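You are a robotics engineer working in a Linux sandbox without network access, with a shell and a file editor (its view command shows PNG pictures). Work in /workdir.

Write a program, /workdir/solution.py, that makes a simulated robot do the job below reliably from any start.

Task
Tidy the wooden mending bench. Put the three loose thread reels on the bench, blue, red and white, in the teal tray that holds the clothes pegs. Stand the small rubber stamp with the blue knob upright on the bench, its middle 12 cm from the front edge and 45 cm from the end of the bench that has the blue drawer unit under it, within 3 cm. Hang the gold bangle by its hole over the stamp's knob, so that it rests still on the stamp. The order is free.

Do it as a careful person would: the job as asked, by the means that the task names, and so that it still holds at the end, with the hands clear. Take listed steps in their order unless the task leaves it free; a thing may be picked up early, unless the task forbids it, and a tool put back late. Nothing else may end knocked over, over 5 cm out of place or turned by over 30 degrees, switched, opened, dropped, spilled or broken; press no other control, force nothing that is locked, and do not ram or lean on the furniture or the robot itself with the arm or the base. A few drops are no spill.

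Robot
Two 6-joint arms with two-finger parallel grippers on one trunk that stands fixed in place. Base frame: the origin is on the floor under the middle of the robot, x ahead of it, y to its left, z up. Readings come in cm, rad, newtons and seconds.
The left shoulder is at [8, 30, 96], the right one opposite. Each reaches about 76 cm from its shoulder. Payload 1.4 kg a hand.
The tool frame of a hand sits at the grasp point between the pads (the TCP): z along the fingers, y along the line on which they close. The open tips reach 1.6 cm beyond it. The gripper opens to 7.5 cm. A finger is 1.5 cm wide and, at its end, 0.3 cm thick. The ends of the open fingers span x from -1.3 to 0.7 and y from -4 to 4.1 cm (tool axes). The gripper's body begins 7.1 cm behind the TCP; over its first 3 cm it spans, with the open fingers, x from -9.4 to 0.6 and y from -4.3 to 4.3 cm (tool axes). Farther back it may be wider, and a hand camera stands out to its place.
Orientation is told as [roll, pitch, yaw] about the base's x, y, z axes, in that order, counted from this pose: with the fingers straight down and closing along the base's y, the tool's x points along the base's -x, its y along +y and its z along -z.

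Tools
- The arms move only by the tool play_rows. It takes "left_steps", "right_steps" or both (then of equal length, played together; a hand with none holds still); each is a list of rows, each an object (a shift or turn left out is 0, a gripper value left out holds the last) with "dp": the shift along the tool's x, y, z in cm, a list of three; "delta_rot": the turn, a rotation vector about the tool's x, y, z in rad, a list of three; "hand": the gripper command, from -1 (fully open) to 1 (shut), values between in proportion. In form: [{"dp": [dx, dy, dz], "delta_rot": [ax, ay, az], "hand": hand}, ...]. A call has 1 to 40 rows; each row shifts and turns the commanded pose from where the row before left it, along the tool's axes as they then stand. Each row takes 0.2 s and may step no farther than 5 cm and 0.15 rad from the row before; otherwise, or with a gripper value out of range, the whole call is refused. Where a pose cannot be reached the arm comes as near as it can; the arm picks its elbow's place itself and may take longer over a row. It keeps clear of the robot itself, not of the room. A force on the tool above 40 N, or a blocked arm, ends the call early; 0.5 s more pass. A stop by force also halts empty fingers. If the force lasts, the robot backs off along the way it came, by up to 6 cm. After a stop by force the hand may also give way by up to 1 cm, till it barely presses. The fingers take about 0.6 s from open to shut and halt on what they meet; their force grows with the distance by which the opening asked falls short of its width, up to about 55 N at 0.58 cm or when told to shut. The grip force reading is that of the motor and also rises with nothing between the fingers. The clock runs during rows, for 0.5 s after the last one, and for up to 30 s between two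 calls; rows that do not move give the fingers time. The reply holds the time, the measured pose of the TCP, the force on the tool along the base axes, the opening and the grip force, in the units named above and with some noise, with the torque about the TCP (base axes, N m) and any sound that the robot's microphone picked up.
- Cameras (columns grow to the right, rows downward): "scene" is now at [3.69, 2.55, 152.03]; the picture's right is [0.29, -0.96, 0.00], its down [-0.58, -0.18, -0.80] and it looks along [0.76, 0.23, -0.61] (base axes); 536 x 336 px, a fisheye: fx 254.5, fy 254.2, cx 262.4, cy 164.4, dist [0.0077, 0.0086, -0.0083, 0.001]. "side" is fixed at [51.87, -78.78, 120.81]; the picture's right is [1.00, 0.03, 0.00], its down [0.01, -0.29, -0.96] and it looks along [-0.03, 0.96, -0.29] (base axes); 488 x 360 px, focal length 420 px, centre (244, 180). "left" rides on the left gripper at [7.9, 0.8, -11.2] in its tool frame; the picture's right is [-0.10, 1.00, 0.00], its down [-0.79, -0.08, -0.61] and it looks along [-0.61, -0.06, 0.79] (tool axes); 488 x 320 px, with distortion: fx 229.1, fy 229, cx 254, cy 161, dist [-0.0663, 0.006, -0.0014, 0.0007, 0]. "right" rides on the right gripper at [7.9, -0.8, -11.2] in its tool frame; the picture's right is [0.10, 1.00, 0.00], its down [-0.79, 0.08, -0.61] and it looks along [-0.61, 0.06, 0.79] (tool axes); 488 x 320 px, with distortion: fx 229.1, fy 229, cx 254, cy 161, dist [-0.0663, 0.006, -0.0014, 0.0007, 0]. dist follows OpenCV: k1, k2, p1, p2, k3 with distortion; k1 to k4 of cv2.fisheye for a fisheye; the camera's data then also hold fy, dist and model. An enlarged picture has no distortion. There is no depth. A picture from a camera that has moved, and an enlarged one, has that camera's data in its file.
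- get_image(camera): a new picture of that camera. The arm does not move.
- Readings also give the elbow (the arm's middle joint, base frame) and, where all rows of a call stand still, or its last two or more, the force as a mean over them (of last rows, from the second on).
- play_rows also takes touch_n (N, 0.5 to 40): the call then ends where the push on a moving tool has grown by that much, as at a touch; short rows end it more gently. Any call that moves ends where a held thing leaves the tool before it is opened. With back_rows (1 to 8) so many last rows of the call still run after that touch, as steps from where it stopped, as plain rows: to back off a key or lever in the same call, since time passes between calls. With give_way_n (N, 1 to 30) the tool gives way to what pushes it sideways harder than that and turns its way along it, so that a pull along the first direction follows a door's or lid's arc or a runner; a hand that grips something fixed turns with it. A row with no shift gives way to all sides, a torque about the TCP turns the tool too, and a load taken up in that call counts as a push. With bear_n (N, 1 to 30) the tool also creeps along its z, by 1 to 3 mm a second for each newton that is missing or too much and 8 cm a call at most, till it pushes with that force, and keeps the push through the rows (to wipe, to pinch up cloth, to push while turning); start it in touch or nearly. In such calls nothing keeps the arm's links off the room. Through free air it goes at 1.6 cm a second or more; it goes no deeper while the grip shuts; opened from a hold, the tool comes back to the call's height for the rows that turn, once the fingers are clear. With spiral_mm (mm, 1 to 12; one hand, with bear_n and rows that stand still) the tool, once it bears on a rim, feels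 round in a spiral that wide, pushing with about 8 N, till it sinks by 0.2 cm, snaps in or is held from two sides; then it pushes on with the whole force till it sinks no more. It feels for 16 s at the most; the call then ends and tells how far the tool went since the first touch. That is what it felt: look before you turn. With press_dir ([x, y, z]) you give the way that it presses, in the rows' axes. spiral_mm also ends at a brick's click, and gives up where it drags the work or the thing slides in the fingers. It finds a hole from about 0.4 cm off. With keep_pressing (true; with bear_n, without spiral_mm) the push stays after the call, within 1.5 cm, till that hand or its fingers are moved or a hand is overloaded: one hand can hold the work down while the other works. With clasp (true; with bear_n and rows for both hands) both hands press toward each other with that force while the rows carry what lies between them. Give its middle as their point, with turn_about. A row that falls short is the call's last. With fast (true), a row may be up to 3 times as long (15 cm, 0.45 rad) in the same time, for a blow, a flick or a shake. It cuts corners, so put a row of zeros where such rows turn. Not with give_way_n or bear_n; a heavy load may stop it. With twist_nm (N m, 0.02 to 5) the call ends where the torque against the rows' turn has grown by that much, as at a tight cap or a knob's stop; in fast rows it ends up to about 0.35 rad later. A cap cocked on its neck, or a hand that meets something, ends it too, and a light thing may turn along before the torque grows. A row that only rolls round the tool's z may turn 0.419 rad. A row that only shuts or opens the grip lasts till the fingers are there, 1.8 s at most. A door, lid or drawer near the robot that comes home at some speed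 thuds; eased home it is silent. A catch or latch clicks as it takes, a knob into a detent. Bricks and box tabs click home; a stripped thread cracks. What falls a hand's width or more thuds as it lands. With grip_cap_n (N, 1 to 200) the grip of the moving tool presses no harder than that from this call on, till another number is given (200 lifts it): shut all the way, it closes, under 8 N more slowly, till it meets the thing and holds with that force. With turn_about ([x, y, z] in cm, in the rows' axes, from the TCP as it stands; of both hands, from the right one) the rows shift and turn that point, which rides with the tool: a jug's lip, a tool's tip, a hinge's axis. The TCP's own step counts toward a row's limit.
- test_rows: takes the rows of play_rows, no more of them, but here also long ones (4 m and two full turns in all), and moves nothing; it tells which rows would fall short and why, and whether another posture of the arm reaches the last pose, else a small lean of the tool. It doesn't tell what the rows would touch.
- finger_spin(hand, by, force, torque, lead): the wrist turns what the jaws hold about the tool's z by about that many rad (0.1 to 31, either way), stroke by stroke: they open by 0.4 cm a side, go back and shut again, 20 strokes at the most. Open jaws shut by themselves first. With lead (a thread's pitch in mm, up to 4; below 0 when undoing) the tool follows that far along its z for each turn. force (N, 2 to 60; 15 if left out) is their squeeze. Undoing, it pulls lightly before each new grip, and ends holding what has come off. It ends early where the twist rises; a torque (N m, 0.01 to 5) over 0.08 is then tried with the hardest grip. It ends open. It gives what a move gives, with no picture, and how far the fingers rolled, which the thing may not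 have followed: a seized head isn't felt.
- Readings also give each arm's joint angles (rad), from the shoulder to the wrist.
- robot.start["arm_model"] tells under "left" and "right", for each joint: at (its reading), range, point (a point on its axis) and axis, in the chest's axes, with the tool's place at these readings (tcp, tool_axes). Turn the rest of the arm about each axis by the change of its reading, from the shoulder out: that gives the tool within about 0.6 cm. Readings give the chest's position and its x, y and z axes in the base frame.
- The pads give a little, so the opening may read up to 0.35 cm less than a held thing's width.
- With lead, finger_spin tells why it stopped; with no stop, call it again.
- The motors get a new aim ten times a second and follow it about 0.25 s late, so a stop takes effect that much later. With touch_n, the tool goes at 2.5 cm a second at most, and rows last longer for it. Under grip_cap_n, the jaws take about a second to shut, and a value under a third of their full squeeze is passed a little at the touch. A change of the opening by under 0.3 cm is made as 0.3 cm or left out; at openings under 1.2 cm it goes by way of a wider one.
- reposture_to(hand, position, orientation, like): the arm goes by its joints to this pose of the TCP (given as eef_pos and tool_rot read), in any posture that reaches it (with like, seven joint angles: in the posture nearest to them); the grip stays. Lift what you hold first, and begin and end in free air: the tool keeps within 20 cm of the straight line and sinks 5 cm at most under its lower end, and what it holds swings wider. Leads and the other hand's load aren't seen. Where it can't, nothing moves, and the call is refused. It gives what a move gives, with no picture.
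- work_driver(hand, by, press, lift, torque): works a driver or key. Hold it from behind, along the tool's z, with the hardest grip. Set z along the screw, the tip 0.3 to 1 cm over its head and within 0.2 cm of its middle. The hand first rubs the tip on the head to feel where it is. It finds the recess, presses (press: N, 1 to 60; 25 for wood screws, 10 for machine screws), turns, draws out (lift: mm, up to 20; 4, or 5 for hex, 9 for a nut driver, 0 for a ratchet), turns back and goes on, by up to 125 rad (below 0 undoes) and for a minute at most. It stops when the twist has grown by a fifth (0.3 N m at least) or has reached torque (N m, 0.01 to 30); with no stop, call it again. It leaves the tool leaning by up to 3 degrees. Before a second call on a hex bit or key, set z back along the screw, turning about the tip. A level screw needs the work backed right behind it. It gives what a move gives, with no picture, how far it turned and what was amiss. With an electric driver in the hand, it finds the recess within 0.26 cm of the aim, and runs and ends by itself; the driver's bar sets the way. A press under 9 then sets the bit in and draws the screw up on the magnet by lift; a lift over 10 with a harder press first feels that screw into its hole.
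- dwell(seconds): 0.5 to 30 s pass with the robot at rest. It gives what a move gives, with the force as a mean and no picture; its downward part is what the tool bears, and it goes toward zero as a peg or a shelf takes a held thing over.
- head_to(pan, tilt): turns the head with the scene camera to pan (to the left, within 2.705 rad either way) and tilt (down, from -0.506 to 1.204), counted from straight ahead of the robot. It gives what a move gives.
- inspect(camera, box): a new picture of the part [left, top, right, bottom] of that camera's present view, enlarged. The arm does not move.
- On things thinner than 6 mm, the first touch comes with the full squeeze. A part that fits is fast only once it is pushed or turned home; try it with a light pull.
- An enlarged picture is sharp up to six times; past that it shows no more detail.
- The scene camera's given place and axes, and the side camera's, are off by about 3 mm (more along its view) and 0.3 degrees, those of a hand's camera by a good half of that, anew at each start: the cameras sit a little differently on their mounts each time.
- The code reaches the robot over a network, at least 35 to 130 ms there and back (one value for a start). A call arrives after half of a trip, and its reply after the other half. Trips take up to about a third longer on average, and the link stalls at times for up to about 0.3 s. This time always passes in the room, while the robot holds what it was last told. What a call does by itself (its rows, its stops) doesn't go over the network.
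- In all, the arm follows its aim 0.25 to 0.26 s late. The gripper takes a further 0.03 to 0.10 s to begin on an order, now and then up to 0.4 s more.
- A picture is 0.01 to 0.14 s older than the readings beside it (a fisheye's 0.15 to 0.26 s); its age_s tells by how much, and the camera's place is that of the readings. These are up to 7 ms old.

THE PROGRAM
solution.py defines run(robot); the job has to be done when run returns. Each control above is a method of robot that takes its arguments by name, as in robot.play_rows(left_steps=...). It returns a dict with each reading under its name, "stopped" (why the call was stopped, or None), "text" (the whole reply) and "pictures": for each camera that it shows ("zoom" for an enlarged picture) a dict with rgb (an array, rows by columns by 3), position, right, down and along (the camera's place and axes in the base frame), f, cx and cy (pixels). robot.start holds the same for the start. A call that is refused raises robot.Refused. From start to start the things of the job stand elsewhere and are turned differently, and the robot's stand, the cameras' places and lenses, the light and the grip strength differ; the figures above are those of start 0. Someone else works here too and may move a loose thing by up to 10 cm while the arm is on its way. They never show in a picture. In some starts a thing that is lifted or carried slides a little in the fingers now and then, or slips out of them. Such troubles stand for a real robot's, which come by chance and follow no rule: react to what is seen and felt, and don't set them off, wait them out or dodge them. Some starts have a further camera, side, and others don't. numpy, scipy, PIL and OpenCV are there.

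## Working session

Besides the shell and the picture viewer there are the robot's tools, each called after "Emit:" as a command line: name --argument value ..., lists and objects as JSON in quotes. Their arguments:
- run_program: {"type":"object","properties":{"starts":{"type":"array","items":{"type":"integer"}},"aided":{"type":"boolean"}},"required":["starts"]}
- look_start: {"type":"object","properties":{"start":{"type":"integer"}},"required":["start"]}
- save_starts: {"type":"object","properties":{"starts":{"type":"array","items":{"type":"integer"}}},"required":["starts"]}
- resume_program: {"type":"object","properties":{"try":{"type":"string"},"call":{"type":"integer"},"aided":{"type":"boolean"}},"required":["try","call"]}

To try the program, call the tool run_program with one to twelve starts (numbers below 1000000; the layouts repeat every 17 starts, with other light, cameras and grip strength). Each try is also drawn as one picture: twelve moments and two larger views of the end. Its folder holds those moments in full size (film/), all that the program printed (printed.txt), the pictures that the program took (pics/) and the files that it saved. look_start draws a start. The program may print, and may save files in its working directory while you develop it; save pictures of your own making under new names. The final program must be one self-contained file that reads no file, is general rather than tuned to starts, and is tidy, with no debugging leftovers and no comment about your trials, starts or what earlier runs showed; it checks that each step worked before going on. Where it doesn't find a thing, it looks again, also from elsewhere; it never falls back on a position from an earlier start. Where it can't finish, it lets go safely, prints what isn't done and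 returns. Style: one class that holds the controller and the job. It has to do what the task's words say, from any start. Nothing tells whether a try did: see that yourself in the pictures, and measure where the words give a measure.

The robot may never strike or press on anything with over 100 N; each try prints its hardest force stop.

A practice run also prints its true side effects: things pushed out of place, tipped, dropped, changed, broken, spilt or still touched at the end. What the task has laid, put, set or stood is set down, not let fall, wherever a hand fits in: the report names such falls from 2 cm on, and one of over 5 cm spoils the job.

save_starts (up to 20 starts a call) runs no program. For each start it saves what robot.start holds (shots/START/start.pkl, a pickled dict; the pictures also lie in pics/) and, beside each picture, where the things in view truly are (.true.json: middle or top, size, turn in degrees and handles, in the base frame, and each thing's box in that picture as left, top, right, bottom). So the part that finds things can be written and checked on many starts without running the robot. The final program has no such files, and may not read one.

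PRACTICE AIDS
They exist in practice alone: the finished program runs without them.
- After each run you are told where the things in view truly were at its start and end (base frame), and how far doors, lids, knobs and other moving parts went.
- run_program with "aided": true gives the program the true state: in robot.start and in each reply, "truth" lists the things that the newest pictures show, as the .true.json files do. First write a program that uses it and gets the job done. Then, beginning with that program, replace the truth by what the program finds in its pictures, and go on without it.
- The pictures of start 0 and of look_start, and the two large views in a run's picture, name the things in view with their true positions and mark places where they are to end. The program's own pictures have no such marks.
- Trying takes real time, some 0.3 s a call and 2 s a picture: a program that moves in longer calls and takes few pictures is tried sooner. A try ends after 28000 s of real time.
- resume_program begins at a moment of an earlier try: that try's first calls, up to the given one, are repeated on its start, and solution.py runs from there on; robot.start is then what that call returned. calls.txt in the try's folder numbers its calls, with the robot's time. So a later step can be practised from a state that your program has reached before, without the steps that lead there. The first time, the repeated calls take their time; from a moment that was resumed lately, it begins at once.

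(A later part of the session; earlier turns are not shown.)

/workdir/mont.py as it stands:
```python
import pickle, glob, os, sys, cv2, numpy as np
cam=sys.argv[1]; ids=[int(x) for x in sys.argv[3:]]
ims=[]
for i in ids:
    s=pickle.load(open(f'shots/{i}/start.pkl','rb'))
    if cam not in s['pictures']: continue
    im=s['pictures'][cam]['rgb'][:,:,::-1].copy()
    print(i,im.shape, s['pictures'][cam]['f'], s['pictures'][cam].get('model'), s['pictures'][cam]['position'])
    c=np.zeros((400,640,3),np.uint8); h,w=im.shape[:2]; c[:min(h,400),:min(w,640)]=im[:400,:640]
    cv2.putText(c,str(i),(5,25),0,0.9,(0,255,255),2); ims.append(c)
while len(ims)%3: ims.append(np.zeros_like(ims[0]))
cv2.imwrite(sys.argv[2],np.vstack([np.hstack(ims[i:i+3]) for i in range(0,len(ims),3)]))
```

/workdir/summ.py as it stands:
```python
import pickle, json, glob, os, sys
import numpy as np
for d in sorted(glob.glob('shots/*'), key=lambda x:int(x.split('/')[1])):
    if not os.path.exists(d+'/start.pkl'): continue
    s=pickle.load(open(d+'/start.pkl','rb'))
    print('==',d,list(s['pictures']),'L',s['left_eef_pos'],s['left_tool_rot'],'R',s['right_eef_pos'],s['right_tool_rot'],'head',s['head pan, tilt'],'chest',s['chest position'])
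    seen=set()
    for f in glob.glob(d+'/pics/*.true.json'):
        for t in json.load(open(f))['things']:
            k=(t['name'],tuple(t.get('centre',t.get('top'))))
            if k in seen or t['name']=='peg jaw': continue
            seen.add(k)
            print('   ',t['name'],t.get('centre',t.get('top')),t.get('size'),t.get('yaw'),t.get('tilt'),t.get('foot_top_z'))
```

View /workdir/v/a.png

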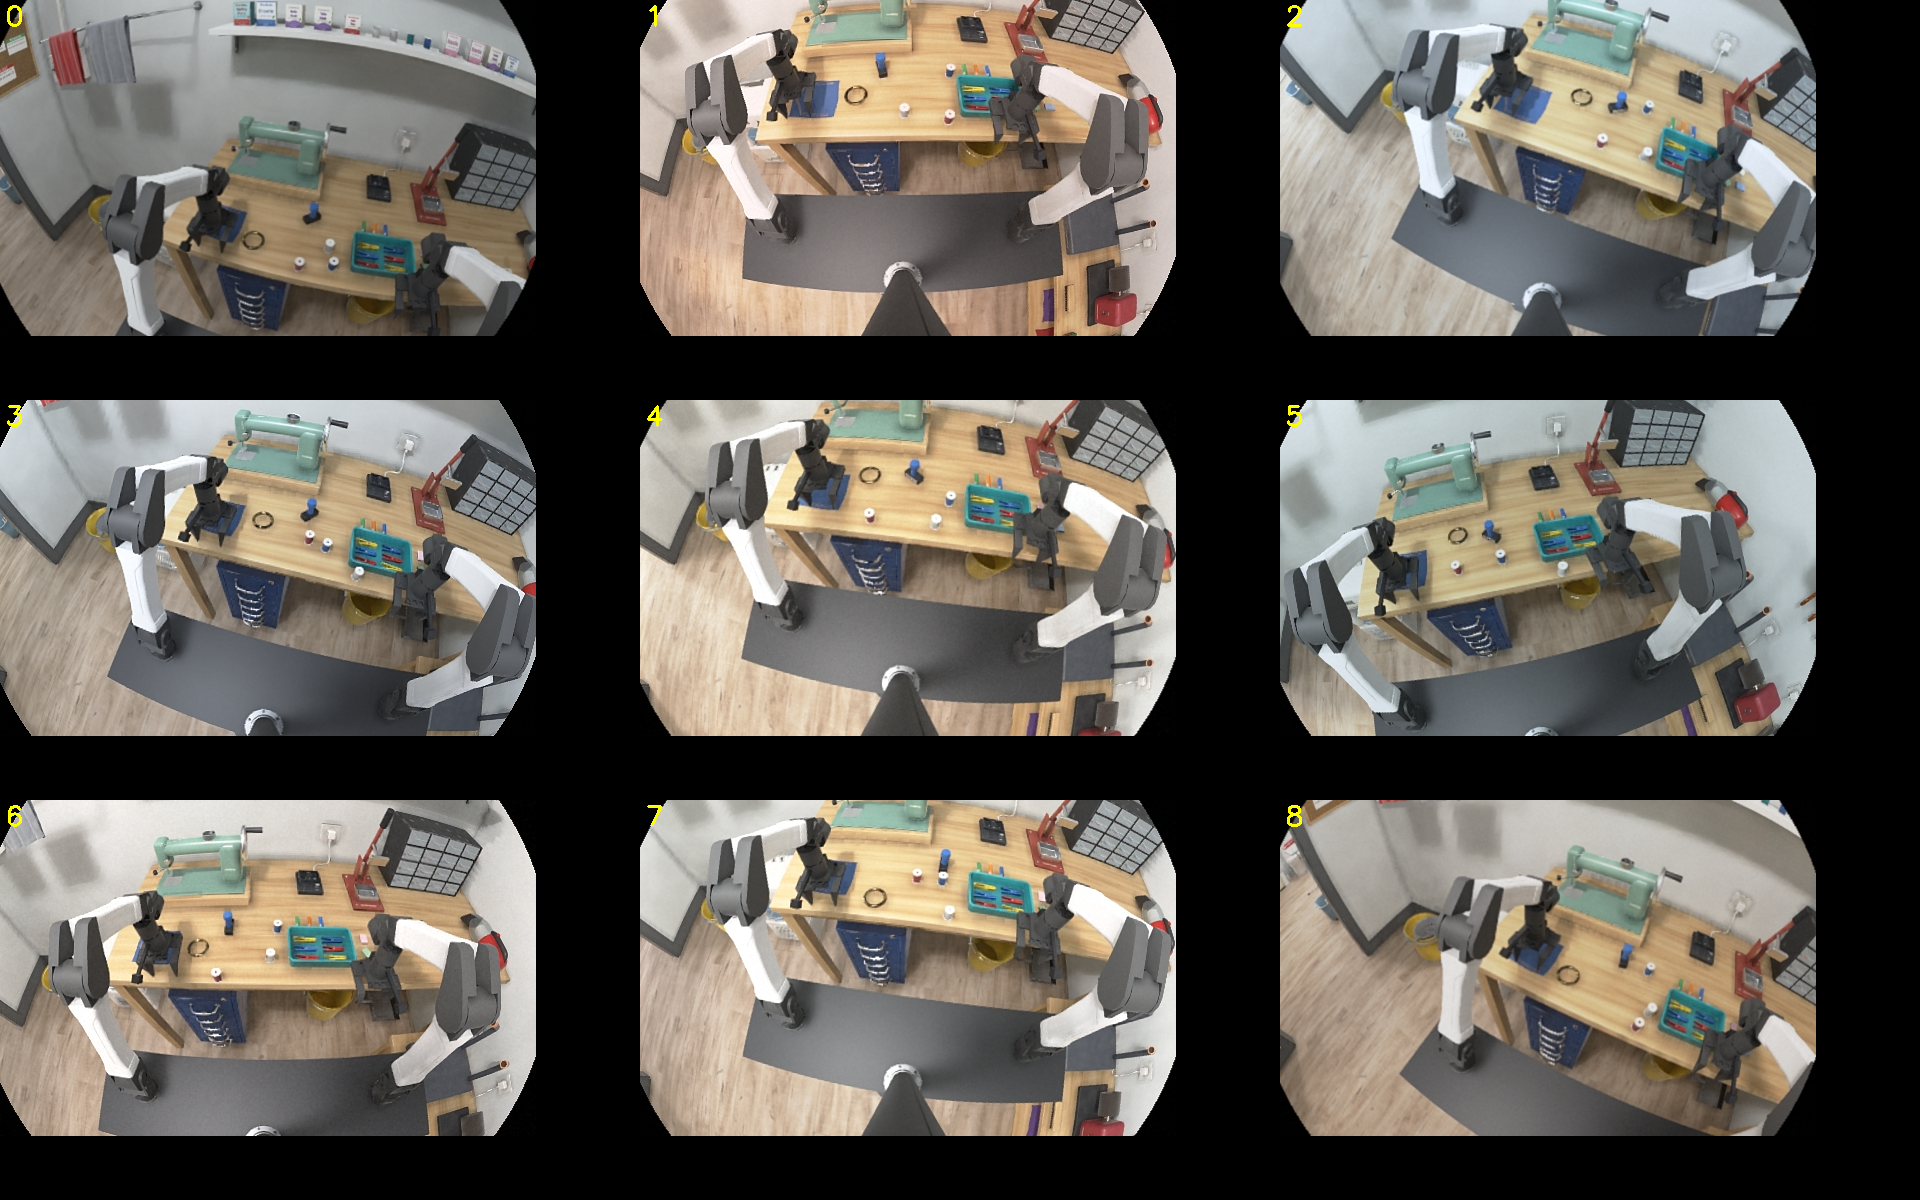

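View /workdir/v/b.png

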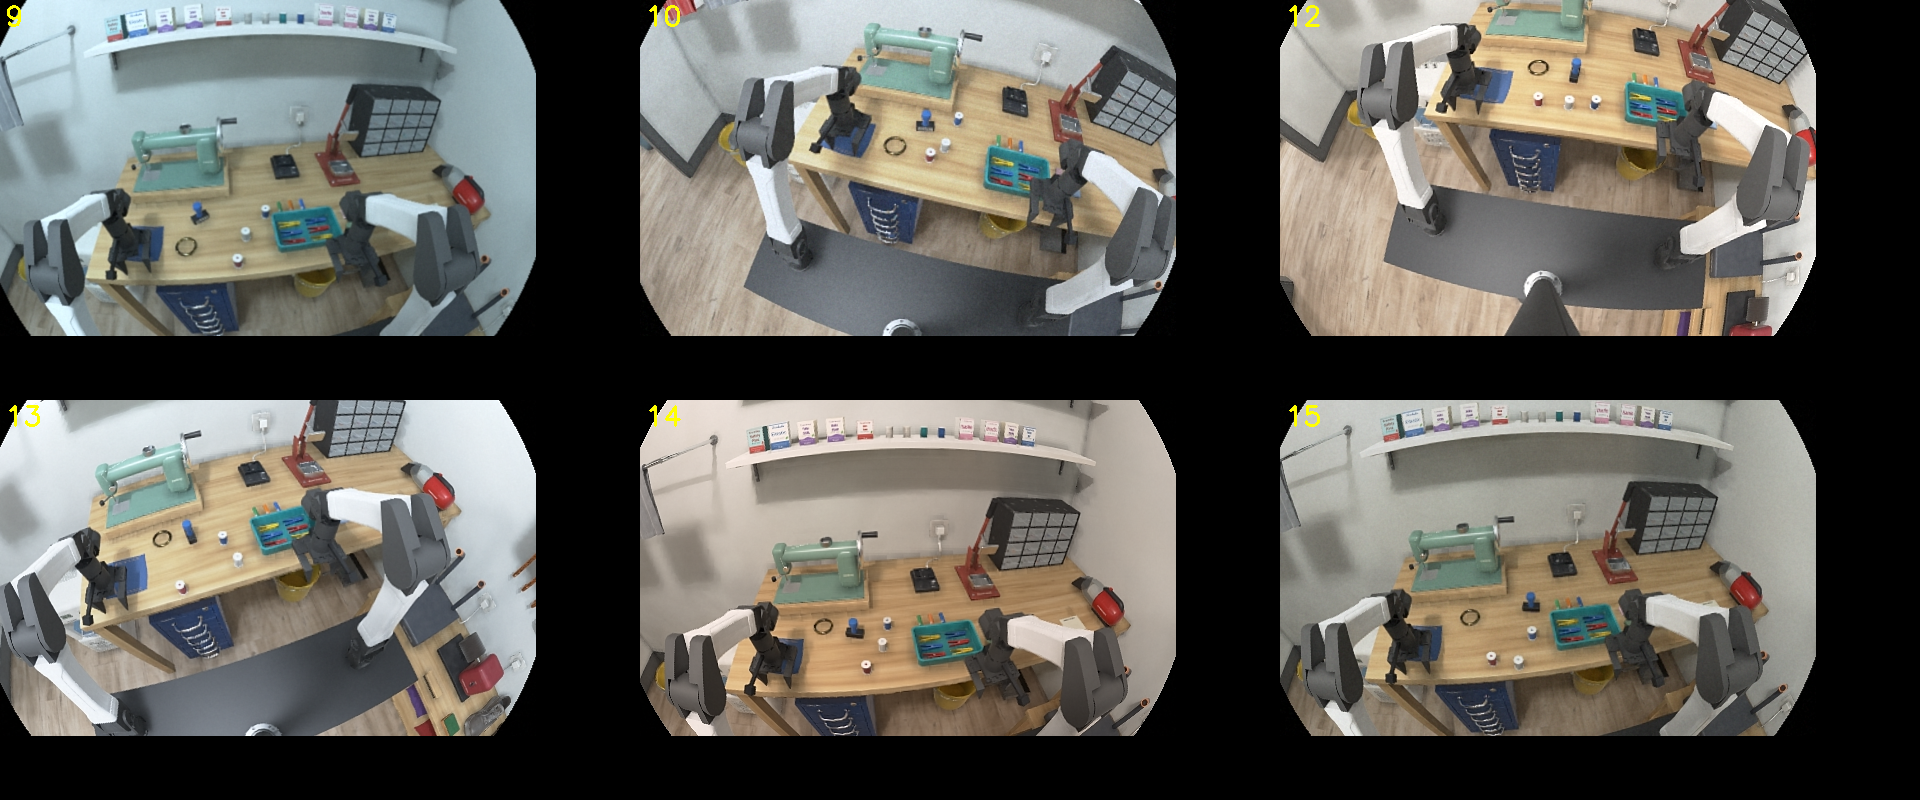

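Emit:
save_starts --starts '[17,28,33,45,50,101,202,303,404,505,1006,20007,300008,999999]'

```text
shots/17: start.pkl, pics/000_scene.true.json, pics/000_right.true.json, pics/000_left.true.json, pics/000_side.true.json
start 28: the simulator could not run this start; take another
start 33: the simulator could not run this start; take another
start 45: the simulator could not run this start; take another
start 50: the simulator could not run this start; take another
start 101: the simulator could not run this start; take another
shots/202: start.pkl, pics/000_scene.true.json, pics/000_right.true.json, pics/000_left.true.json, pics/000_side.true.json
shots/303: start.pkl, pics/000_scene.true.json, pics/000_right.true.json, pics/000_left.true.json, pics/000_side.true.json
shots/404: start.pkl, pics/000_scene.true.json, pics/000_right.true.json, pics/000_left.true.json, pics/000_side.true.json
shots/505: start.pkl, pics/000_scene.true.json, pics/000_right.true.json, pics/000_left.true.json, pics/000_side.true.json
shots/1006: start.pkl, pics/000_scene.true.json, pics/000_right.true.json, pics/000_left.true.json, pics/000_side.true.json
shots/20007: start.pkl, pics/000_scene.true.json, pics/000_right.true.json, pics/000_left.true.json, pics/000_side.true.json
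shots/300008: start.pkl, pics/000_scene.true.json, pics/000_right.true.json, pics/000_left.true.json, pics/000_side.true.json
shots/999999: start.pkl, pics/000_scene.true.json, pics/000_right.true.json, pics/000_left.true.json, pics/000_side.true.json
```

Emit:
look_start --start 3

```text
clock: 0.0
left_eef_pos: [39.87, 29.81, 88.57]
left_tool_rot: [-0.004, -0.007, -0.009]
left_force: [0.4, -0.8, 0.1]
left_wrist_torque: [0.0, -0.01, 0.01]
left_grip_width: 7.52
left_grasp_force: 0.0
left_joint angles: [0.005, 0.466, 0.0, 1.625, 1.045, 1.567, -0.003]
left_elbow: [19.9, 29.9, 119.6]
right_eef_pos: [30.69, -30.19, 88.47]
right_tool_rot: [-0.005, -0.005, 0.0]
right_force: [-0.9, 0.3, -0.5]
right_wrist_torque: [-0.02, 0.0, 0.01]
right_grip_width: 7.52
right_grasp_force: 0.1
right_joint angles: [-0.003, 0.138, 0.0, 2.065, 0.932, 1.576, -0.005]
right_elbow: [11.58, -30.0, 122.11]
chest position: [0.01, -0.01, 95.99]
chest axes: [[1.0, 0.0, 0.0], [0.0, 1.0, 0.0], [0.0, 0.0, 1.0]]
head pan, tilt: [0.281, 1.037]
pictures: runs/003_start3/pics/000_scene.png, runs/003_start3/pics/000_right.png, runs/003_start3/pics/000_left.png, runs/003_start3/pics/000_side.png
```

```bash
cd /workdir; python3 summ.py | awk '/== shots\/17 /,0' | grep -v "peg \[" ; python3 mont.py scene v/a.png 17 202 303 404 505 1006 20007 300008 999999; python3 mont.py side v/b.png 0 1 2 3 4 5 6 7 8;  python3 mont.py left v/c.png 0 1 2 3 4 5 6 7 8
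```

```text
== shots/17 ['scene', 'right', 'left', 'side'] L [39.66, 30.21, 88.57] [0.002, 0.002, -0.002] R [30.62, -29.98, 88.45] [0.007, -0.004, 0.0] head [-0.072, 1.201] chest [-0.01, 0.0, 95.99]
    thread reel [50.3, -4.7, 88.0] [2.7, 2.7, 4.0] 132.0 0 [86.0, 90.0]
    teal peg tray [50.0, -22.0, 86.4] [17.6, 10.6] -90.0 None None
    thread reel [41.7, 3.0, 88.0] [2.7, 2.7, 4.0] -177.0 0 [86.0, 90.0]
    thread reel [44.1, -6.6, 88.0] [2.7, 2.7, 4.0] -163.0 0 [86.0, 90.0]
    self-inking stamp [61.1, 2.3, 89.8] [6.0, 3.2, 7.6] 129.0 0 [86.0, 93.6]
    mending bench [58.0, -28.0, 86.0] [36.0, 150.0] -180.0 None None
    bangle [47.4, 18.5, 86.5] [7.5, 7.6, 1.3] -154.0 0 [85.8, 87.2]
    denim pocket [51.7, 31.7, 86.1] None None None None
    peg tray [50.0, -22.0, 88.0] [20.0, 13.0, 4.0] -90.0 0 [86.0, 90.0]
== shots/202 ['scene', 'right', 'left', 'side'] L [39.71, 29.93, 88.55] [-0.007, 0.0, -0.005] R [30.62, -30.1, 88.45] [0.002, -0.004, 0.0] head [0.115, 0.557] chest [0.01, 0.01, 95.99]
    thread reel [40.3, -0.4, 88.0] [2.7, 2.7, 4.0] 170.0 0 [86.0, 90.0]
    teal peg tray [50.0, -22.0, 86.4] [17.6, 10.6] -90.0 None None
    thread reel [42.5, 7.1, 88.0] [2.7, 2.7, 4.0] -16.0 0 [86.0, 90.0]
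    thread reel [50.2, -5.5, 88.0] [2.7, 2.7, 4.0] -156.0 0 [86.0, 90.0]
    self-inking stamp [61.9, -6.7, 89.8] [6.0, 3.2, 7.6] 77.0 0 [86.0, 93.6]
    mending bench [58.0, -28.0, 86.0] [36.0, 150.0] -180.0 None None
    bangle [60.7, 14.5, 86.5] [7.5, 7.6, 1.3] 28.0 0 [85.8, 87.2]
    denim pocket [51.7, 31.7, 86.1] None None None None
    soap end [49.0, -38.0, 86.5] [4.0, 2.6, 1.0] -150.0 0 [86.0, 87.0]
    peg tray [50.0, -22.0, 88.0] [20.0, 13.0, 4.0] -90.0 0 [86.0, 90.0]
== shots/303 ['scene', 'right', 'left', 'side'] L [39.75, 30.04, 88.56] [-0.007, -0.004, 0.0] R [30.21, -30.19, 88.43] [-0.003, 0.014, -0.002] head [0.415, 0.684] chest [-0.01, 0.01, 95.98]
    thread reel [52.1, -2.2, 88.0] [2.7, 2.7, 4.0] 152.0 0 [86.0, 90.0]
    teal peg tray [50.0, -22.0, 86.4] [17.6, 10.6] -90.0 None None
    thread reel [44.3, 3.2, 88.0] [2.7, 2.7, 4.0] -112.0 0 [86.0, 90.0]
    thread reel [60.8, -4.6, 88.0] [2.7, 2.7, 4.0] 15.0 0 [86.0, 90.0]
    self-inking stamp [58.6, 6.4, 89.8] [6.0, 3.2, 7.6] 76.0 0 [86.0, 93.6]
    mending bench [58.0, -28.0, 86.0] [36.0, 150.0] -180.0 None None
    bangle [63.2, 17.7, 86.5] [7.5, 7.6, 1.3] 30.0 0 [85.8, 87.2]
    denim pocket [51.7, 31.7, 86.1] None None None None
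    soap end [49.0, -38.0, 86.5] [4.0, 2.6, 1.0] -150.0 0 [86.0, 87.0]
    peg tray [50.0, -22.0, 88.0] [20.0, 13.0, 4.0] -90.0 0 [86.0, 90.0]
== shots/404 ['scene', 'right', 'left', 'side'] L [39.73, 30.0, 88.47] [0.008, -0.002, -0.009] R [30.65, -30.02, 88.42] [-0.005, -0.004, 0.009] head [-0.328, 0.963] chest [-0.0, 0.01, 95.99]
    thread reel [43.8, -9.4, 88.0] [2.7, 2.7, 4.0] -12.0 0 [86.0, 90.0]
    teal peg tray [50.0, -27.0, 86.4] [17.6, 10.6] -90.0 None None
    thread reel [40.2, 8.5, 88.0] [2.7, 2.7, 4.0] -101.0 0 [86.0, 90.0]
    thread reel [53.3, -7.3, 88.0] [2.7, 2.7, 4.0] 49.0 0 [86.0, 90.0]
    self-inking stamp [59.1, 2.6, 89.8] [6.0, 3.2, 7.6] -173.0 0 [86.0, 93.6]
    mending bench [58.0, -33.0, 86.0] [36.0, 150.0] -180.0 None None
    bangle [62.2, 12.5, 86.5] [7.5, 7.6, 1.3] -29.0 0 [85.8, 87.2]
    denim pocket [51.7, 26.7, 86.1] None None None None
    peg tray [50.0, -27.0, 88.0] [20.0, 13.0, 4.0] -90.0 0 [86.0, 90.0]
== shots/505 ['scene', 'right', 'left', 'side'] L [39.81, 29.95, 88.53] [0.009, -0.005, -0.011] R [30.67, -29.82, 88.46] [0.005, -0.005, 0.007] head [0.133, 0.716] chest [-0.02, -0.01, 95.98]
    thread reel [46.1, 0.0, 88.0] [2.7, 2.7, 4.0] 160.0 0 [86.0, 90.0]
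    teal peg tray [50.0, -27.0, 86.4] [17.6, 10.6] -90.0 None None
    thread reel [45.9, 9.0, 88.0] [2.7, 2.7, 4.0] -93.0 0 [86.0, 90.0]
    thread reel [47.6, -7.7, 88.0] [2.7, 2.7, 4.0] -122.0 0 [86.0, 90.0]
    self-inking stamp [58.8, -0.8, 89.8] [6.0, 3.2, 7.6] 175.0 0 [86.0, 93.6]
    mending bench [58.0, -33.0, 86.0] [36.0, 150.0] -180.0 None None
    bangle [60.6, 11.4, 86.5] [7.5, 7.6, 1.3] -14.0 0 [85.8, 87.2]
    denim pocket [51.7, 26.7, 86.1] None None None None
    peg tray [50.0, -27.0, 88.0] [20.0, 13.0, 4.0] -90.0 0 [86.0, 90.0]
== shots/1006 ['scene', 'right', 'left', 'side'] L [39.85, 30.11, 88.55] [0.007, -0.007, -0.005] R [30.66, -29.98, 88.42] [-0.005, -0.004, 0.009] head [0.527, 1.201] chest [-0.0, 0.0, 95.99]
    thread reel [40.8, -15.0, 88.0] [2.7, 2.7, 4.0] -91.0 0 [86.0, 90.0]
    teal peg tray [50.0, -22.0, 86.4] [17.6, 10.6] -90.0 None None
    thread reel [49.3, 1.0, 88.0] [2.7, 2.7, 4.0] -61.0 0 [86.0, 90.0]
    thread reel [47.9, -4.6, 88.0] [2.7, 2.7, 4.0] 177.0 0 [86.0, 90.0]
    self-inking stamp [59.6, 2.5, 89.8] [6.0, 3.2, 7.6] 142.0 0 [86.0, 93.6]
    mending bench [58.0, -28.0, 86.0] [36.0, 150.0] -180.0 None None
    bangle [53.3, 16.7, 86.5] [7.5, 7.6, 1.3] -122.0 0 [85.8, 87.2]
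    denim pocket [51.7, 31.7, 86.1] None None None None
    peg tray [50.0, -22.0, 88.0] [20.0, 13.0, 4.0] -90.0 0 [86.0, 90.0]
== shots/20007 ['scene', 'right', 'left', 'side'] L [39.68, 30.26, 88.53] [0.005, 0.0, -0.002] R [30.59, -30.09, 88.45] [0.002, -0.002, 0.0] head [-0.222, 0.991] chest [-0.01, -0.02, 96.0]
    thread reel [40.3, -0.4, 88.0] [2.7, 2.7, 4.0] 170.0 0 [86.0, 90.0]
    teal peg tray [50.0, -22.0, 86.4] [17.6, 10.6] -90.0 None None
    thread reel [42.5, 7.1, 88.0] [2.7, 2.7, 4.0] -16.0 0 [86.0, 90.0]
    thread reel [50.2, -5.5, 88.0] [2.7, 2.7, 4.0] -156.0 0 [86.0, 90.0]
    self-inking stamp [61.9, -6.7, 89.8] [6.0, 3.2, 7.6] 77.0 0 [86.0, 93.6]
    mending bench [58.0, -28.0, 86.0] [36.0, 150.0] -180.0 None None
    bangle [60.7, 14.5, 86.5] [7.5, 7.6, 1.3] 28.0 0 [85.8, 87.2]
    denim pocket [51.7, 31.7, 86.1] None None None None
    peg tray [50.0, -22.0, 88.0] [20.0, 13.0, 4.0] -90.0 0 [86.0, 90.0]
== shots/300008 ['scene', 'right', 'left', 'side'] L [39.77, 30.04, 88.57] [-0.009, -0.003, 0.0] R [30.69, -30.2, 88.45] [-0.005, -0.007, 0.0] head [0.154, 1.201] chest [0.0, -0.01, 95.99]
    thread reel [50.8, -3.1, 88.0] [2.7, 2.7, 4.0] 23.0 0 [86.0, 90.0]
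    teal peg tray [50.0, -22.0, 86.4] [17.6, 10.6] -90.0 None None
    thread reel [41.5, 0.1, 88.0] [2.7, 2.7, 4.0] -61.0 0 [86.0, 90.0]
    thread reel [59.2, -10.5, 88.0] [2.7, 2.7, 4.0] 4.0 0 [86.0, 90.0]
    self-inking stamp [60.3, 11.5, 89.8] [6.0, 3.2, 7.6] -59.0 0 [86.0, 93.6]
    mending bench [58.0, -28.0, 86.0] [36.0, 150.0] -180.0 None None
    bangle [49.2, 15.8, 86.5] [7.5, 7.6, 1.3] 152.0 0 [85.8, 87.2]
    denim pocket [51.7, 31.7, 86.1] None None None None
    soap end [49.0, -38.0, 86.5] [4.0, 2.6, 1.0] -150.0 0 [86.0, 87.0]
    peg tray [50.0, -22.0, 88.0] [20.0, 13.0, 4.0] -90.0 0 [86.0, 90.0]
== shots/999999 ['scene', 'right', 'left', 'side'] L [39.91, 29.95, 88.53] [0.007, -0.009, -0.011] R [30.66, -29.81, 88.45] [0.007, -0.005, 0.01] head [0.517, 1.201] chest [-0.01, -0.01, 95.99]
    thread reel [42.5, -8.3, 88.0] [2.7, 2.7, 4.0] 103.0 0 [86.0, 90.0]
    teal peg tray [45.0, -22.0, 86.4] [17.6, 10.6] -90.0 None None
    thread reel [36.5, -6.2, 88.0] [2.7, 2.7, 4.0] -43.0 0 [86.0, 90.0]
    thread reel [56.4, -4.2, 88.0] [2.7, 2.7, 4.0] -46.0 0 [86.0, 90.0]
    self-inking stamp [56.9, 4.6, 89.8] [6.0, 3.2, 7.6] -168.0 0 [86.0, 93.6]
    mending bench [53.0, -28.0, 86.0] [36.0, 150.0] -180.0 None None
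    bangle [43.2, 18.0, 86.5] [7.5, 7.6, 1.3] 90.0 0 [85.8, 87.2]
    denim pocket [46.7, 31.7, 86.1] None None None None
    peg tray [45.0, -22.0, 88.0] [20.0, 13.0, 4.0] -90.0 0 [86.0, 90.0]
17 (336, 536, 3) 254.5 fisheye [  0.98  -0.4  148.02]
202 (336, 536, 3) 254.5 fisheye [  4.3    1.03 152.87]
303 (336, 536, 3) 254.5 fisheye [  3.23   3.45 151.75]
404 (336, 536, 3) 254.5 fisheye [  2.2   -2.32 149.53]
505 (336, 536, 3) 254.5 fisheye [  3.75   1.11 151.48]
1006 (336, 536, 3) 254.5 fisheye [  0.23   2.81 148.01]
20007 (336, 536, 3) 254.5 fisheye [  2.25  -1.54 149.34]
300008 (336, 536, 3) 254.5 fisheye [  0.93   0.85 148.02]
999999 (336, 536, 3) 254.5 fisheye [  0.26   2.77 148.01]
0 (360, 488, 3) 419.9 None [ 51.87 -78.78 120.81]
1 (360, 488, 3) 441.3 None [ 65.47 -77.24 127.62]
2 (360, 488, 3) 469.5 None [ 76.49  66.18 130.25]
3 (360, 488, 3) 449.3 None [ 80.82  66.71 121.85]
4 (360, 488, 3) 471.4 None [ 64.65 -70.21 138.13]
5 (360, 488, 3) 464.5 None [ 71.26 -69.9  134.09]
6 (360, 488, 3) 475.1 None [ 67.26 -72.84 128.36]
7 (360, 488, 3) 463.6 None [ 86.77  56.69 137.25]
8 (360, 488, 3) 426.4 None [ 65.04 -75.08 119.52]
0 (320, 488, 3) 229.1 radial [31.69 30.68 99.85]
1 (320, 488, 3) 229.1 radial [31.82 30.91 99.71]
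2 (320, 488, 3) 229.1 radial [ 31.55  30.99 100.11]
3 (320, 488, 3) 229.1 radial [31.95 30.65 99.76]
4 (320, 488, 3) 229.1 radial [31.84 30.55 99.79]
5 (320, 488, 3) 229.1 radial [ 31.6   30.71 100.17]
6 (320, 488, 3) 229.1 radial [31.81 30.88 99.71]
7 (320, 488, 3) 229.1 radial [31.76 30.91 99.74]
8 (320, 488, 3) 229.1 radial [31.87 31.05 99.72]
```

View /workdir/runs/003_start3/pics/000_scene.png

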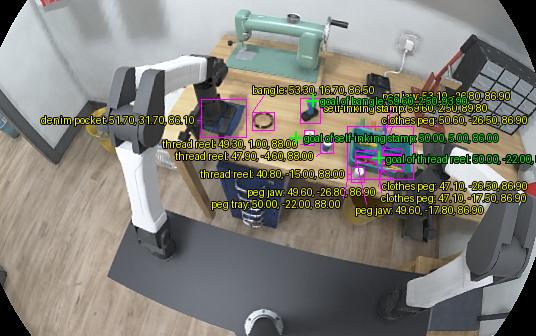

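View /workdir/v/b.png

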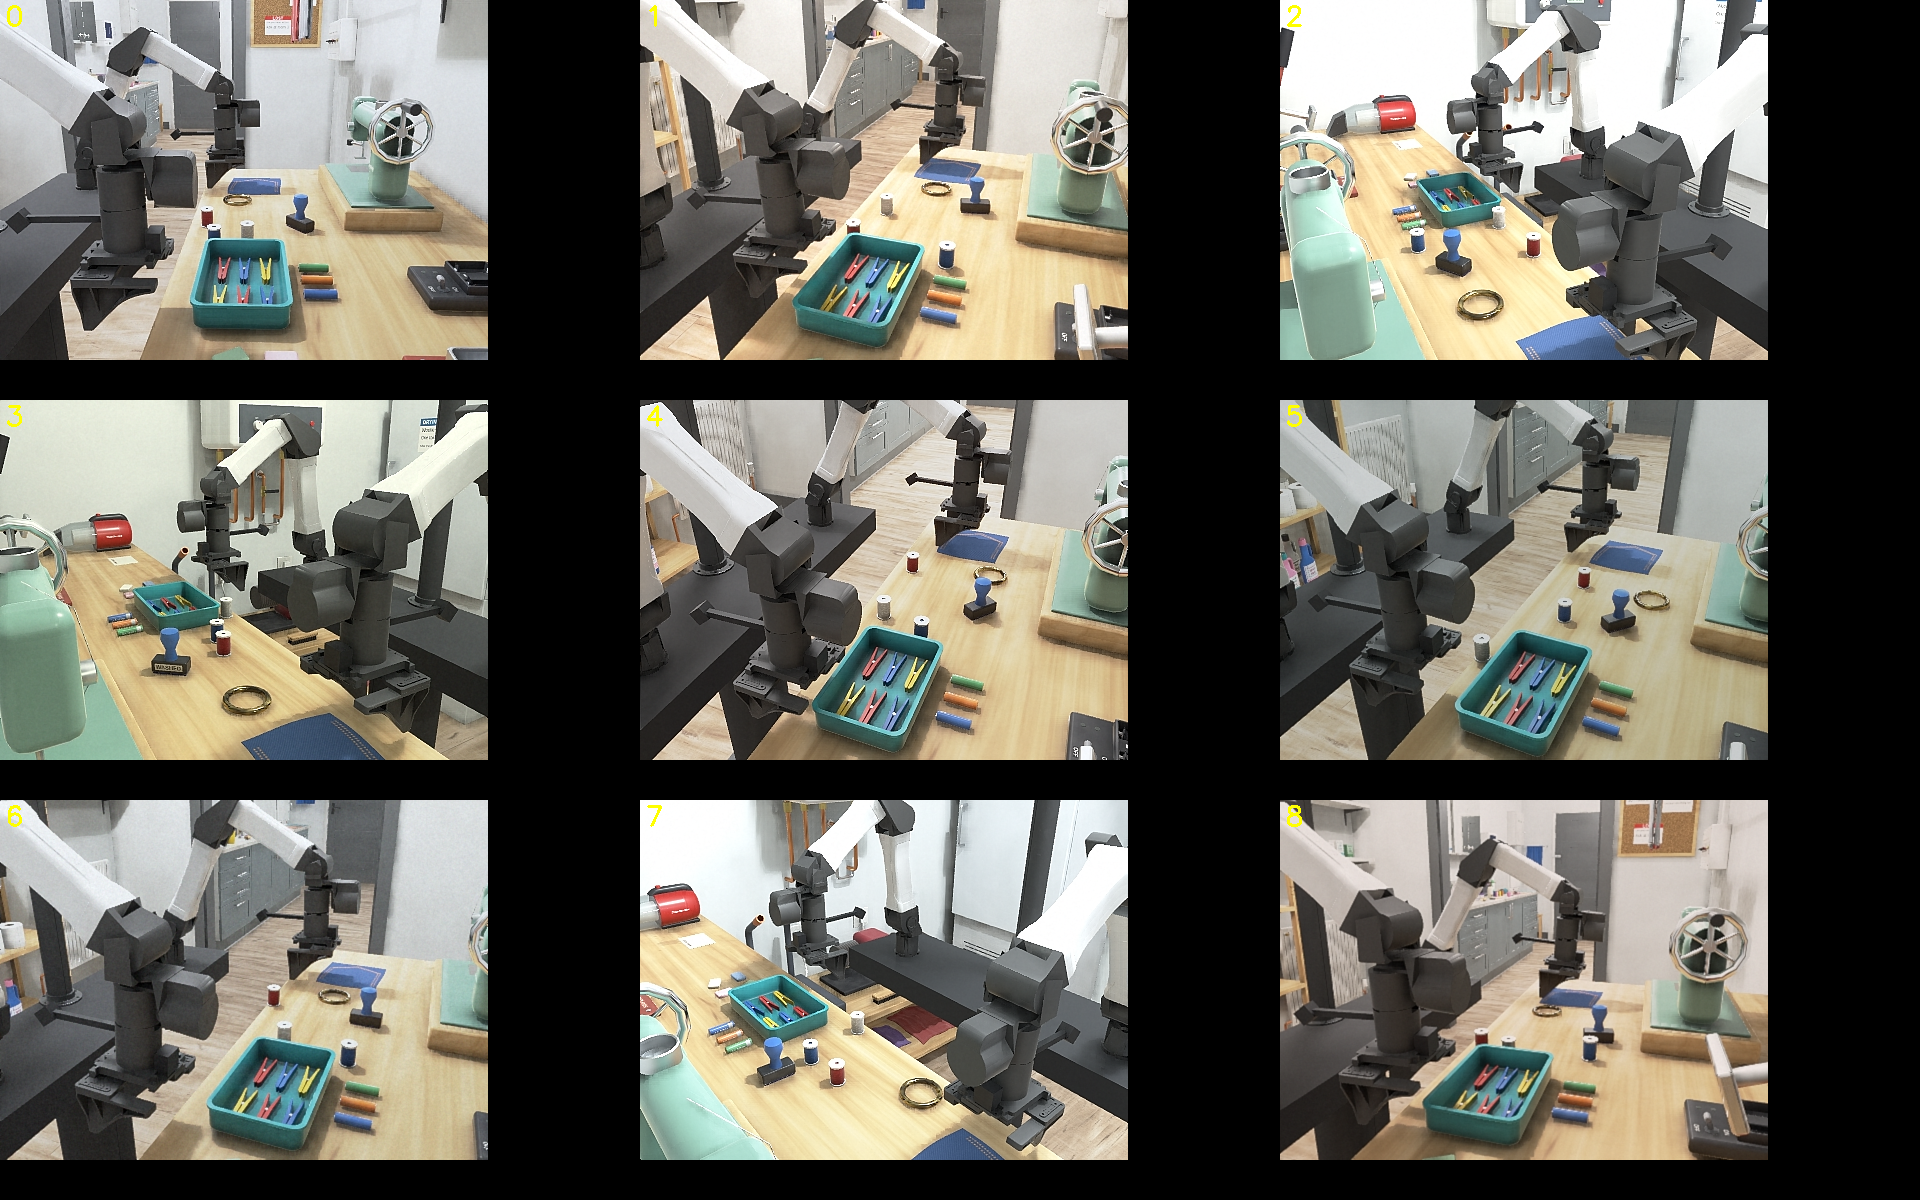

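```bash
cd /workdir; cat > solution.py <<'E'
import numpy as np, os, time, pickle
from scipy.spatial.transform import Rotation as Rot
R0=np.diag([-1.,1,-1])
def pose(r,h):
    return np.array(r[h+'_eef_pos'],float), Rot.from_euler('xyz',r[h+'_tool_rot']).as_matrix()@R0
def orient(yaw,pitch,roll=0):
    return Rot.from_euler('ZYX',[yaw,-pitch,roll]).as_matrix()@R0
def rows(p0,Ra,p1,Rb,step=3.0,rstep=0.1):
    rv=Rot.from_matrix(Ra.T@Rb).as_rotvec(); d=p1-p0
    n=int(max(1,np.ceil(np.linalg.norm(d)/step),np.ceil(np.linalg.norm(rv)/rstep)))
    out=[];R=Ra
    for i in range(n):
        out.append({'dp':list(map(float,R.T@d/n)),'delta_rot':list(map(float,rv/n))}); R=R@Rot.from_rotvec(rv/n).as_matrix()
    return out
def run(robot):
    print(os.getcwd(), os.listdir('.'), [a for a in dir(robot) if not a.startswith('_')])
    log=[]
    r=robot.start
    cmd={h:pose(r,h) for h in('left','right')}
    def go(h,p,R,**k):
        t=time.time()
        p=np.array(p,float)
        r=robot.play_rows(**{h+'_steps':rows(*cmd[h],p,R)},**k); cmd[h]=(p,R)
        q,Q=pose(r,h)
        print(h,'cmd',p,'err',(q-p).round(2),Rot.from_matrix(Q@R.T).as_rotvec().round(3),r['stopped'],list(r['pictures']),'clock',r['clock'],'F',r[h+'_force'],r[h+'_joint angles'],'t',round(time.time()-t,2))
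        return r
    r=go('left',cmd['left'][0]+[0,0,12],R0); print(r['text']); print(r.keys())
    go('right',cmd['right'][0]+[0,0,12],R0)
    go('left',[25,42,105],orient(0.5,0.2)); go('right',[25,-45,105],orient(-0.5,0.2))
    r=robot.head_to(pan=0,tilt=0.9); print(r['text'],list(r['pictures']))
    r=robot.get_image(camera='scene'); print(r['text'],r.keys())
    log.append(r)
    for box in ([134,84,402,252],[220,130,310,190],[290,140,380,200],[150,130,240,190],[230,150,260,180]):
        r=robot.inspect(camera='scene',box=box); z=r['pictures']['zoom']; print({k:(v if k!='rgb' else v.shape) for k,v in z.items()}, r.get('clock'), r['text'][:200]); log.append(r)
    r=go('left',[40,15,100],orient(-0.5,0.6)); log.append(robot.get_image(camera='left'));log.append(robot.get_image(camera='scene'));log.append(robot.get_image(camera='side'))
    r=robot.inspect(camera='left',box=[122,0,366,160]); log.append(r)
    print(robot.test_rows(left_steps=[{'dp':[0,0,30]}])['text'])
    pickle.dump(log,open('log.pkl','wb'))
E
```

```text
(no output)
```

Emit:
run_program --starts '[0]' --aided true

```text
start 0: the program ran to its end; ended at 11 s after 17 calls; force stops 0; side effects: none; picture: runs/004_start0/film.png
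truly, at the start (base frame, cm): thread reel middle [50.3, -4.7, 88.0], turned 132.0 degrees; teal peg tray top [50.0, -22.0, 86.4], turned -90.0 degrees; thread reel middle [41.7, 3.0, 88.0], turned -177.0 degrees; thread reel middle [44.1, -6.6, 88.0], turned -163.0 degrees; self-inking stamp middle [61.1, 2.3, 89.8], turned 129.0 degrees; mending bench top [58.0, -28.0, 86.0], turned -180.0 degrees; bangle middle [47.4, 18.5, 86.5], turned -154.0 degrees; denim pocket middle [51.7, 31.7, 86.1], its own corners [[59.1, 39.0, 86.1], [45.4, 39.4, 86.1], [44.6, 24.7, 86.1], [58.4, 24.3, 86.1]], 100% lying open; peg jaw middle [46.1, -26.8, 86.9], turned to -0.0 degrees (shut 0.0, open 20.0); clothes peg middle [47.1, -26.5, 86.9], turned -90.0 degrees; peg jaw middle [49.6, -26.8, 86.9], turned to -0.0 degrees (shut 0.0, open 20.0); peg jaw middle [46.1, -17.8, 86.9], turned to -0.0 degrees (shut 0.0, open 20.0); soap end middle [49.0, -38.0, 86.5], turned -150.0 degrees; clothes peg middle [50.6, -26.5, 86.9], turned -90.0 degrees; clothes peg middle [47.1, -17.5, 86.9], turned -90.0 degrees; peg tray middle [50.0, -22.0, 88.0], turned -90.0 degrees
truly, at the end (base frame, cm): thread reel middle [50.3, -4.7, 88.0], turned 132.0 degrees; teal peg tray top [50.0, -22.0, 86.4], turned -90.0 degrees; thread reel middle [41.7, 3.0, 88.0], turned -177.0 degrees; thread reel middle [44.1, -6.6, 88.0], turned -163.0 degrees; self-inking stamp middle [61.1, 2.3, 89.8], turned 129.0 degrees; mending bench top [58.0, -28.0, 86.0], turned -180.0 degrees; bangle middle [47.4, 18.5, 86.5], turned -154.0 degrees; denim pocket middle [51.7, 31.7, 86.1], its own corners [[59.1, 39.0, 86.1], [45.4, 39.4, 86.1], [44.6, 24.7, 86.1], [58.4, 24.3, 86.1]], 100% lying open; soap end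 middle [49.0, -44.0, 86.5], turned -90.0 degrees; soap end middle [49.0, -38.0, 86.5], turned -150.0 degrees; peg jaw middle [46.1, -26.8, 86.9], turned to -0.0 degrees (shut 0.0, open 20.0); clothes peg middle [47.1, -26.5, 86.9], turned -90.0 degrees; soap end middle [55.0, -44.0, 86.5], turned -120.0 degrees; peg jaw middle [49.6, -26.8, 86.9], turned to -0.0 degrees (shut 0.0, open 20.0); soap end middle [55.0, -38.0, 86.5], turned -180.0 degrees; peg jaw middle [46.1, -17.8, 86.9], turned to -0.0 degrees (shut 0.0, open 20.0)
truly, parts that move: peg jaw turns from 0 (shut) to 20 (open) degrees: -0 at the start, -0 to -0 on the way, -0 at the end; peg jaw turns from 0 (shut) to 20 (open) degrees: -0 at the start, -0 to -0 on the way, -0 at the end; peg jaw turns from 0 (shut) to 20 (open) degrees: -0 at the start, -0 to -0 on the way, -0 at the end; peg jaw turns from 0 (shut) to 20 (open) degrees: -0 at the start, -0 to -0 on the way, -0 at the end; peg jaw turns from 0 (shut) to 20 (open) degrees: -0 at the start, -0 to -0 on the way, -0 at the end
, -0.05, 0.07]
left_grip_width: 7.5
left_grasp_force: 0.0
left_joint angles: [-0.56, -0.155, 0.0, 1.672, 1.421, 1.562, -0.058]
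left_elbow: [4.19, 28.88, 122.09]
right_eef_pos: [25.04, -44.98, 104.71]
right_tool_rot: [-0.002, -0.189, -0.501]
right_force: [-0.2, -0.2, -0.5]
right_wrist_torque: [-0.04, 0.0, 0.0]
right_grip_width: 7.5
right_grasp_force: 0.1
right_joint angles: [-0.658, -0.086, 0.0, 1.623, 1.417, 1.543, -0.155]
right_elbow: [5.81, -29.79, 122.31]
chest position: [-0.01, 0.0, 96.01]
chest axes: [[1.0, 0.0, 0.0], [0.0, 1.0, 0.0], [0.0, 0.0, 1.0]]
head pan, tilt: [-0.002, 0.902] []
taken dict_keys(['stopped', 'text', 'taken', 'truth', 'pictures'])
{'position': array([ 2.9400e+00, -1.0000e-02,  1.4999e+02]), 'right': array([-0.001, -1.   ,  0.   ]), 'down': array([-0.7846,  0.0008, -0.62  ]), 'along': array([ 6.200e-01, -6.000e-04, -7.846e-01]), 'f': 441.9, 'cx': 254.2, 'cy': 260.0, 'age_s': 0.172, 'rgb': (536, 536, 3)} None 1.74 times; it has an f, cx and cy of its own
{'position': array([ 2.9400e+00, -1.0000e-02,  1.4999e+02]), 'right': array([-0.001, -1.   ,  0.   ]), 'down': array([-0.7846,  0.0008, -0.62  ]), 'along': array([ 6.200e-01, -6.000e-04, -7.846e-01]), 'f': 1492.6, 'cx': 252.0, 'cy': 294.2, 'age_s': 0.198, 'rgb': (536, 536, 3)} None 5.86 times; it has an f, cx and cy of its own
{'position': array([ 2.9400e+00, -1.0000e-02,  1.4999e+02]), 'right': array([-0.001, -1.   ,  0.   ]), 'down': array([-0.7846,  0.0008, -0.62  ]), 'along': array([ 6.200e-01, -6.000e-04, -7.846e-01]), 'f': 1369.2, 'cx': -149.1, 'cy': 234.9, 'age_s': 0.192, 'rgb': (536, 536, 3)} None 5.38 times; it has an f, cx and cy of its own
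{'position': array([ 2.9400e+00, -1.0000e-02,  1.4999e+02]), 'right': array([-0.001, -1.   ,  0.   ]), 'down': array([-0.7846,  0.0008, -0.62  ]), 'along': array([ 6.200e-01, -7.000e-04, -7.846e-01]), 'f': 1385.3, 'cx': 657.7, 'cy': 294.1, 'age_s': 0.176, 'rgb': (536, 536, 3)} None 5.44 times; it has an f, cx and cy of its own
{'position': array([ 2.9400e+00, -1.0000e-02,  1.4999e+02]), 'right': array([-0.0011, -1.    ,  0.    ]), 'down': array([-0.7846,  0.0008, -0.62  ]), 'along': array([ 6.200e-01, -7.000e-04, -7.846e-01]), 'f': 1999.5, 'cx': 405.4, 'cy': 263.3, 'age_s': 0.179, 'rgb': (536, 536, 3)} None 7.86 times; it has an f, cx and cy of its own
left cmd [ 40.  15. 100.] err [-0.36  0.17 -0.3 ] [0.    0.009 0.01 ] None [] clock 10.8 F [-3.7, 2.3, -1.9] [0.398, -0.005, 0.0, 1.829, 0.73, 1.515, -0.073] t 3.51
every row is in reach
```

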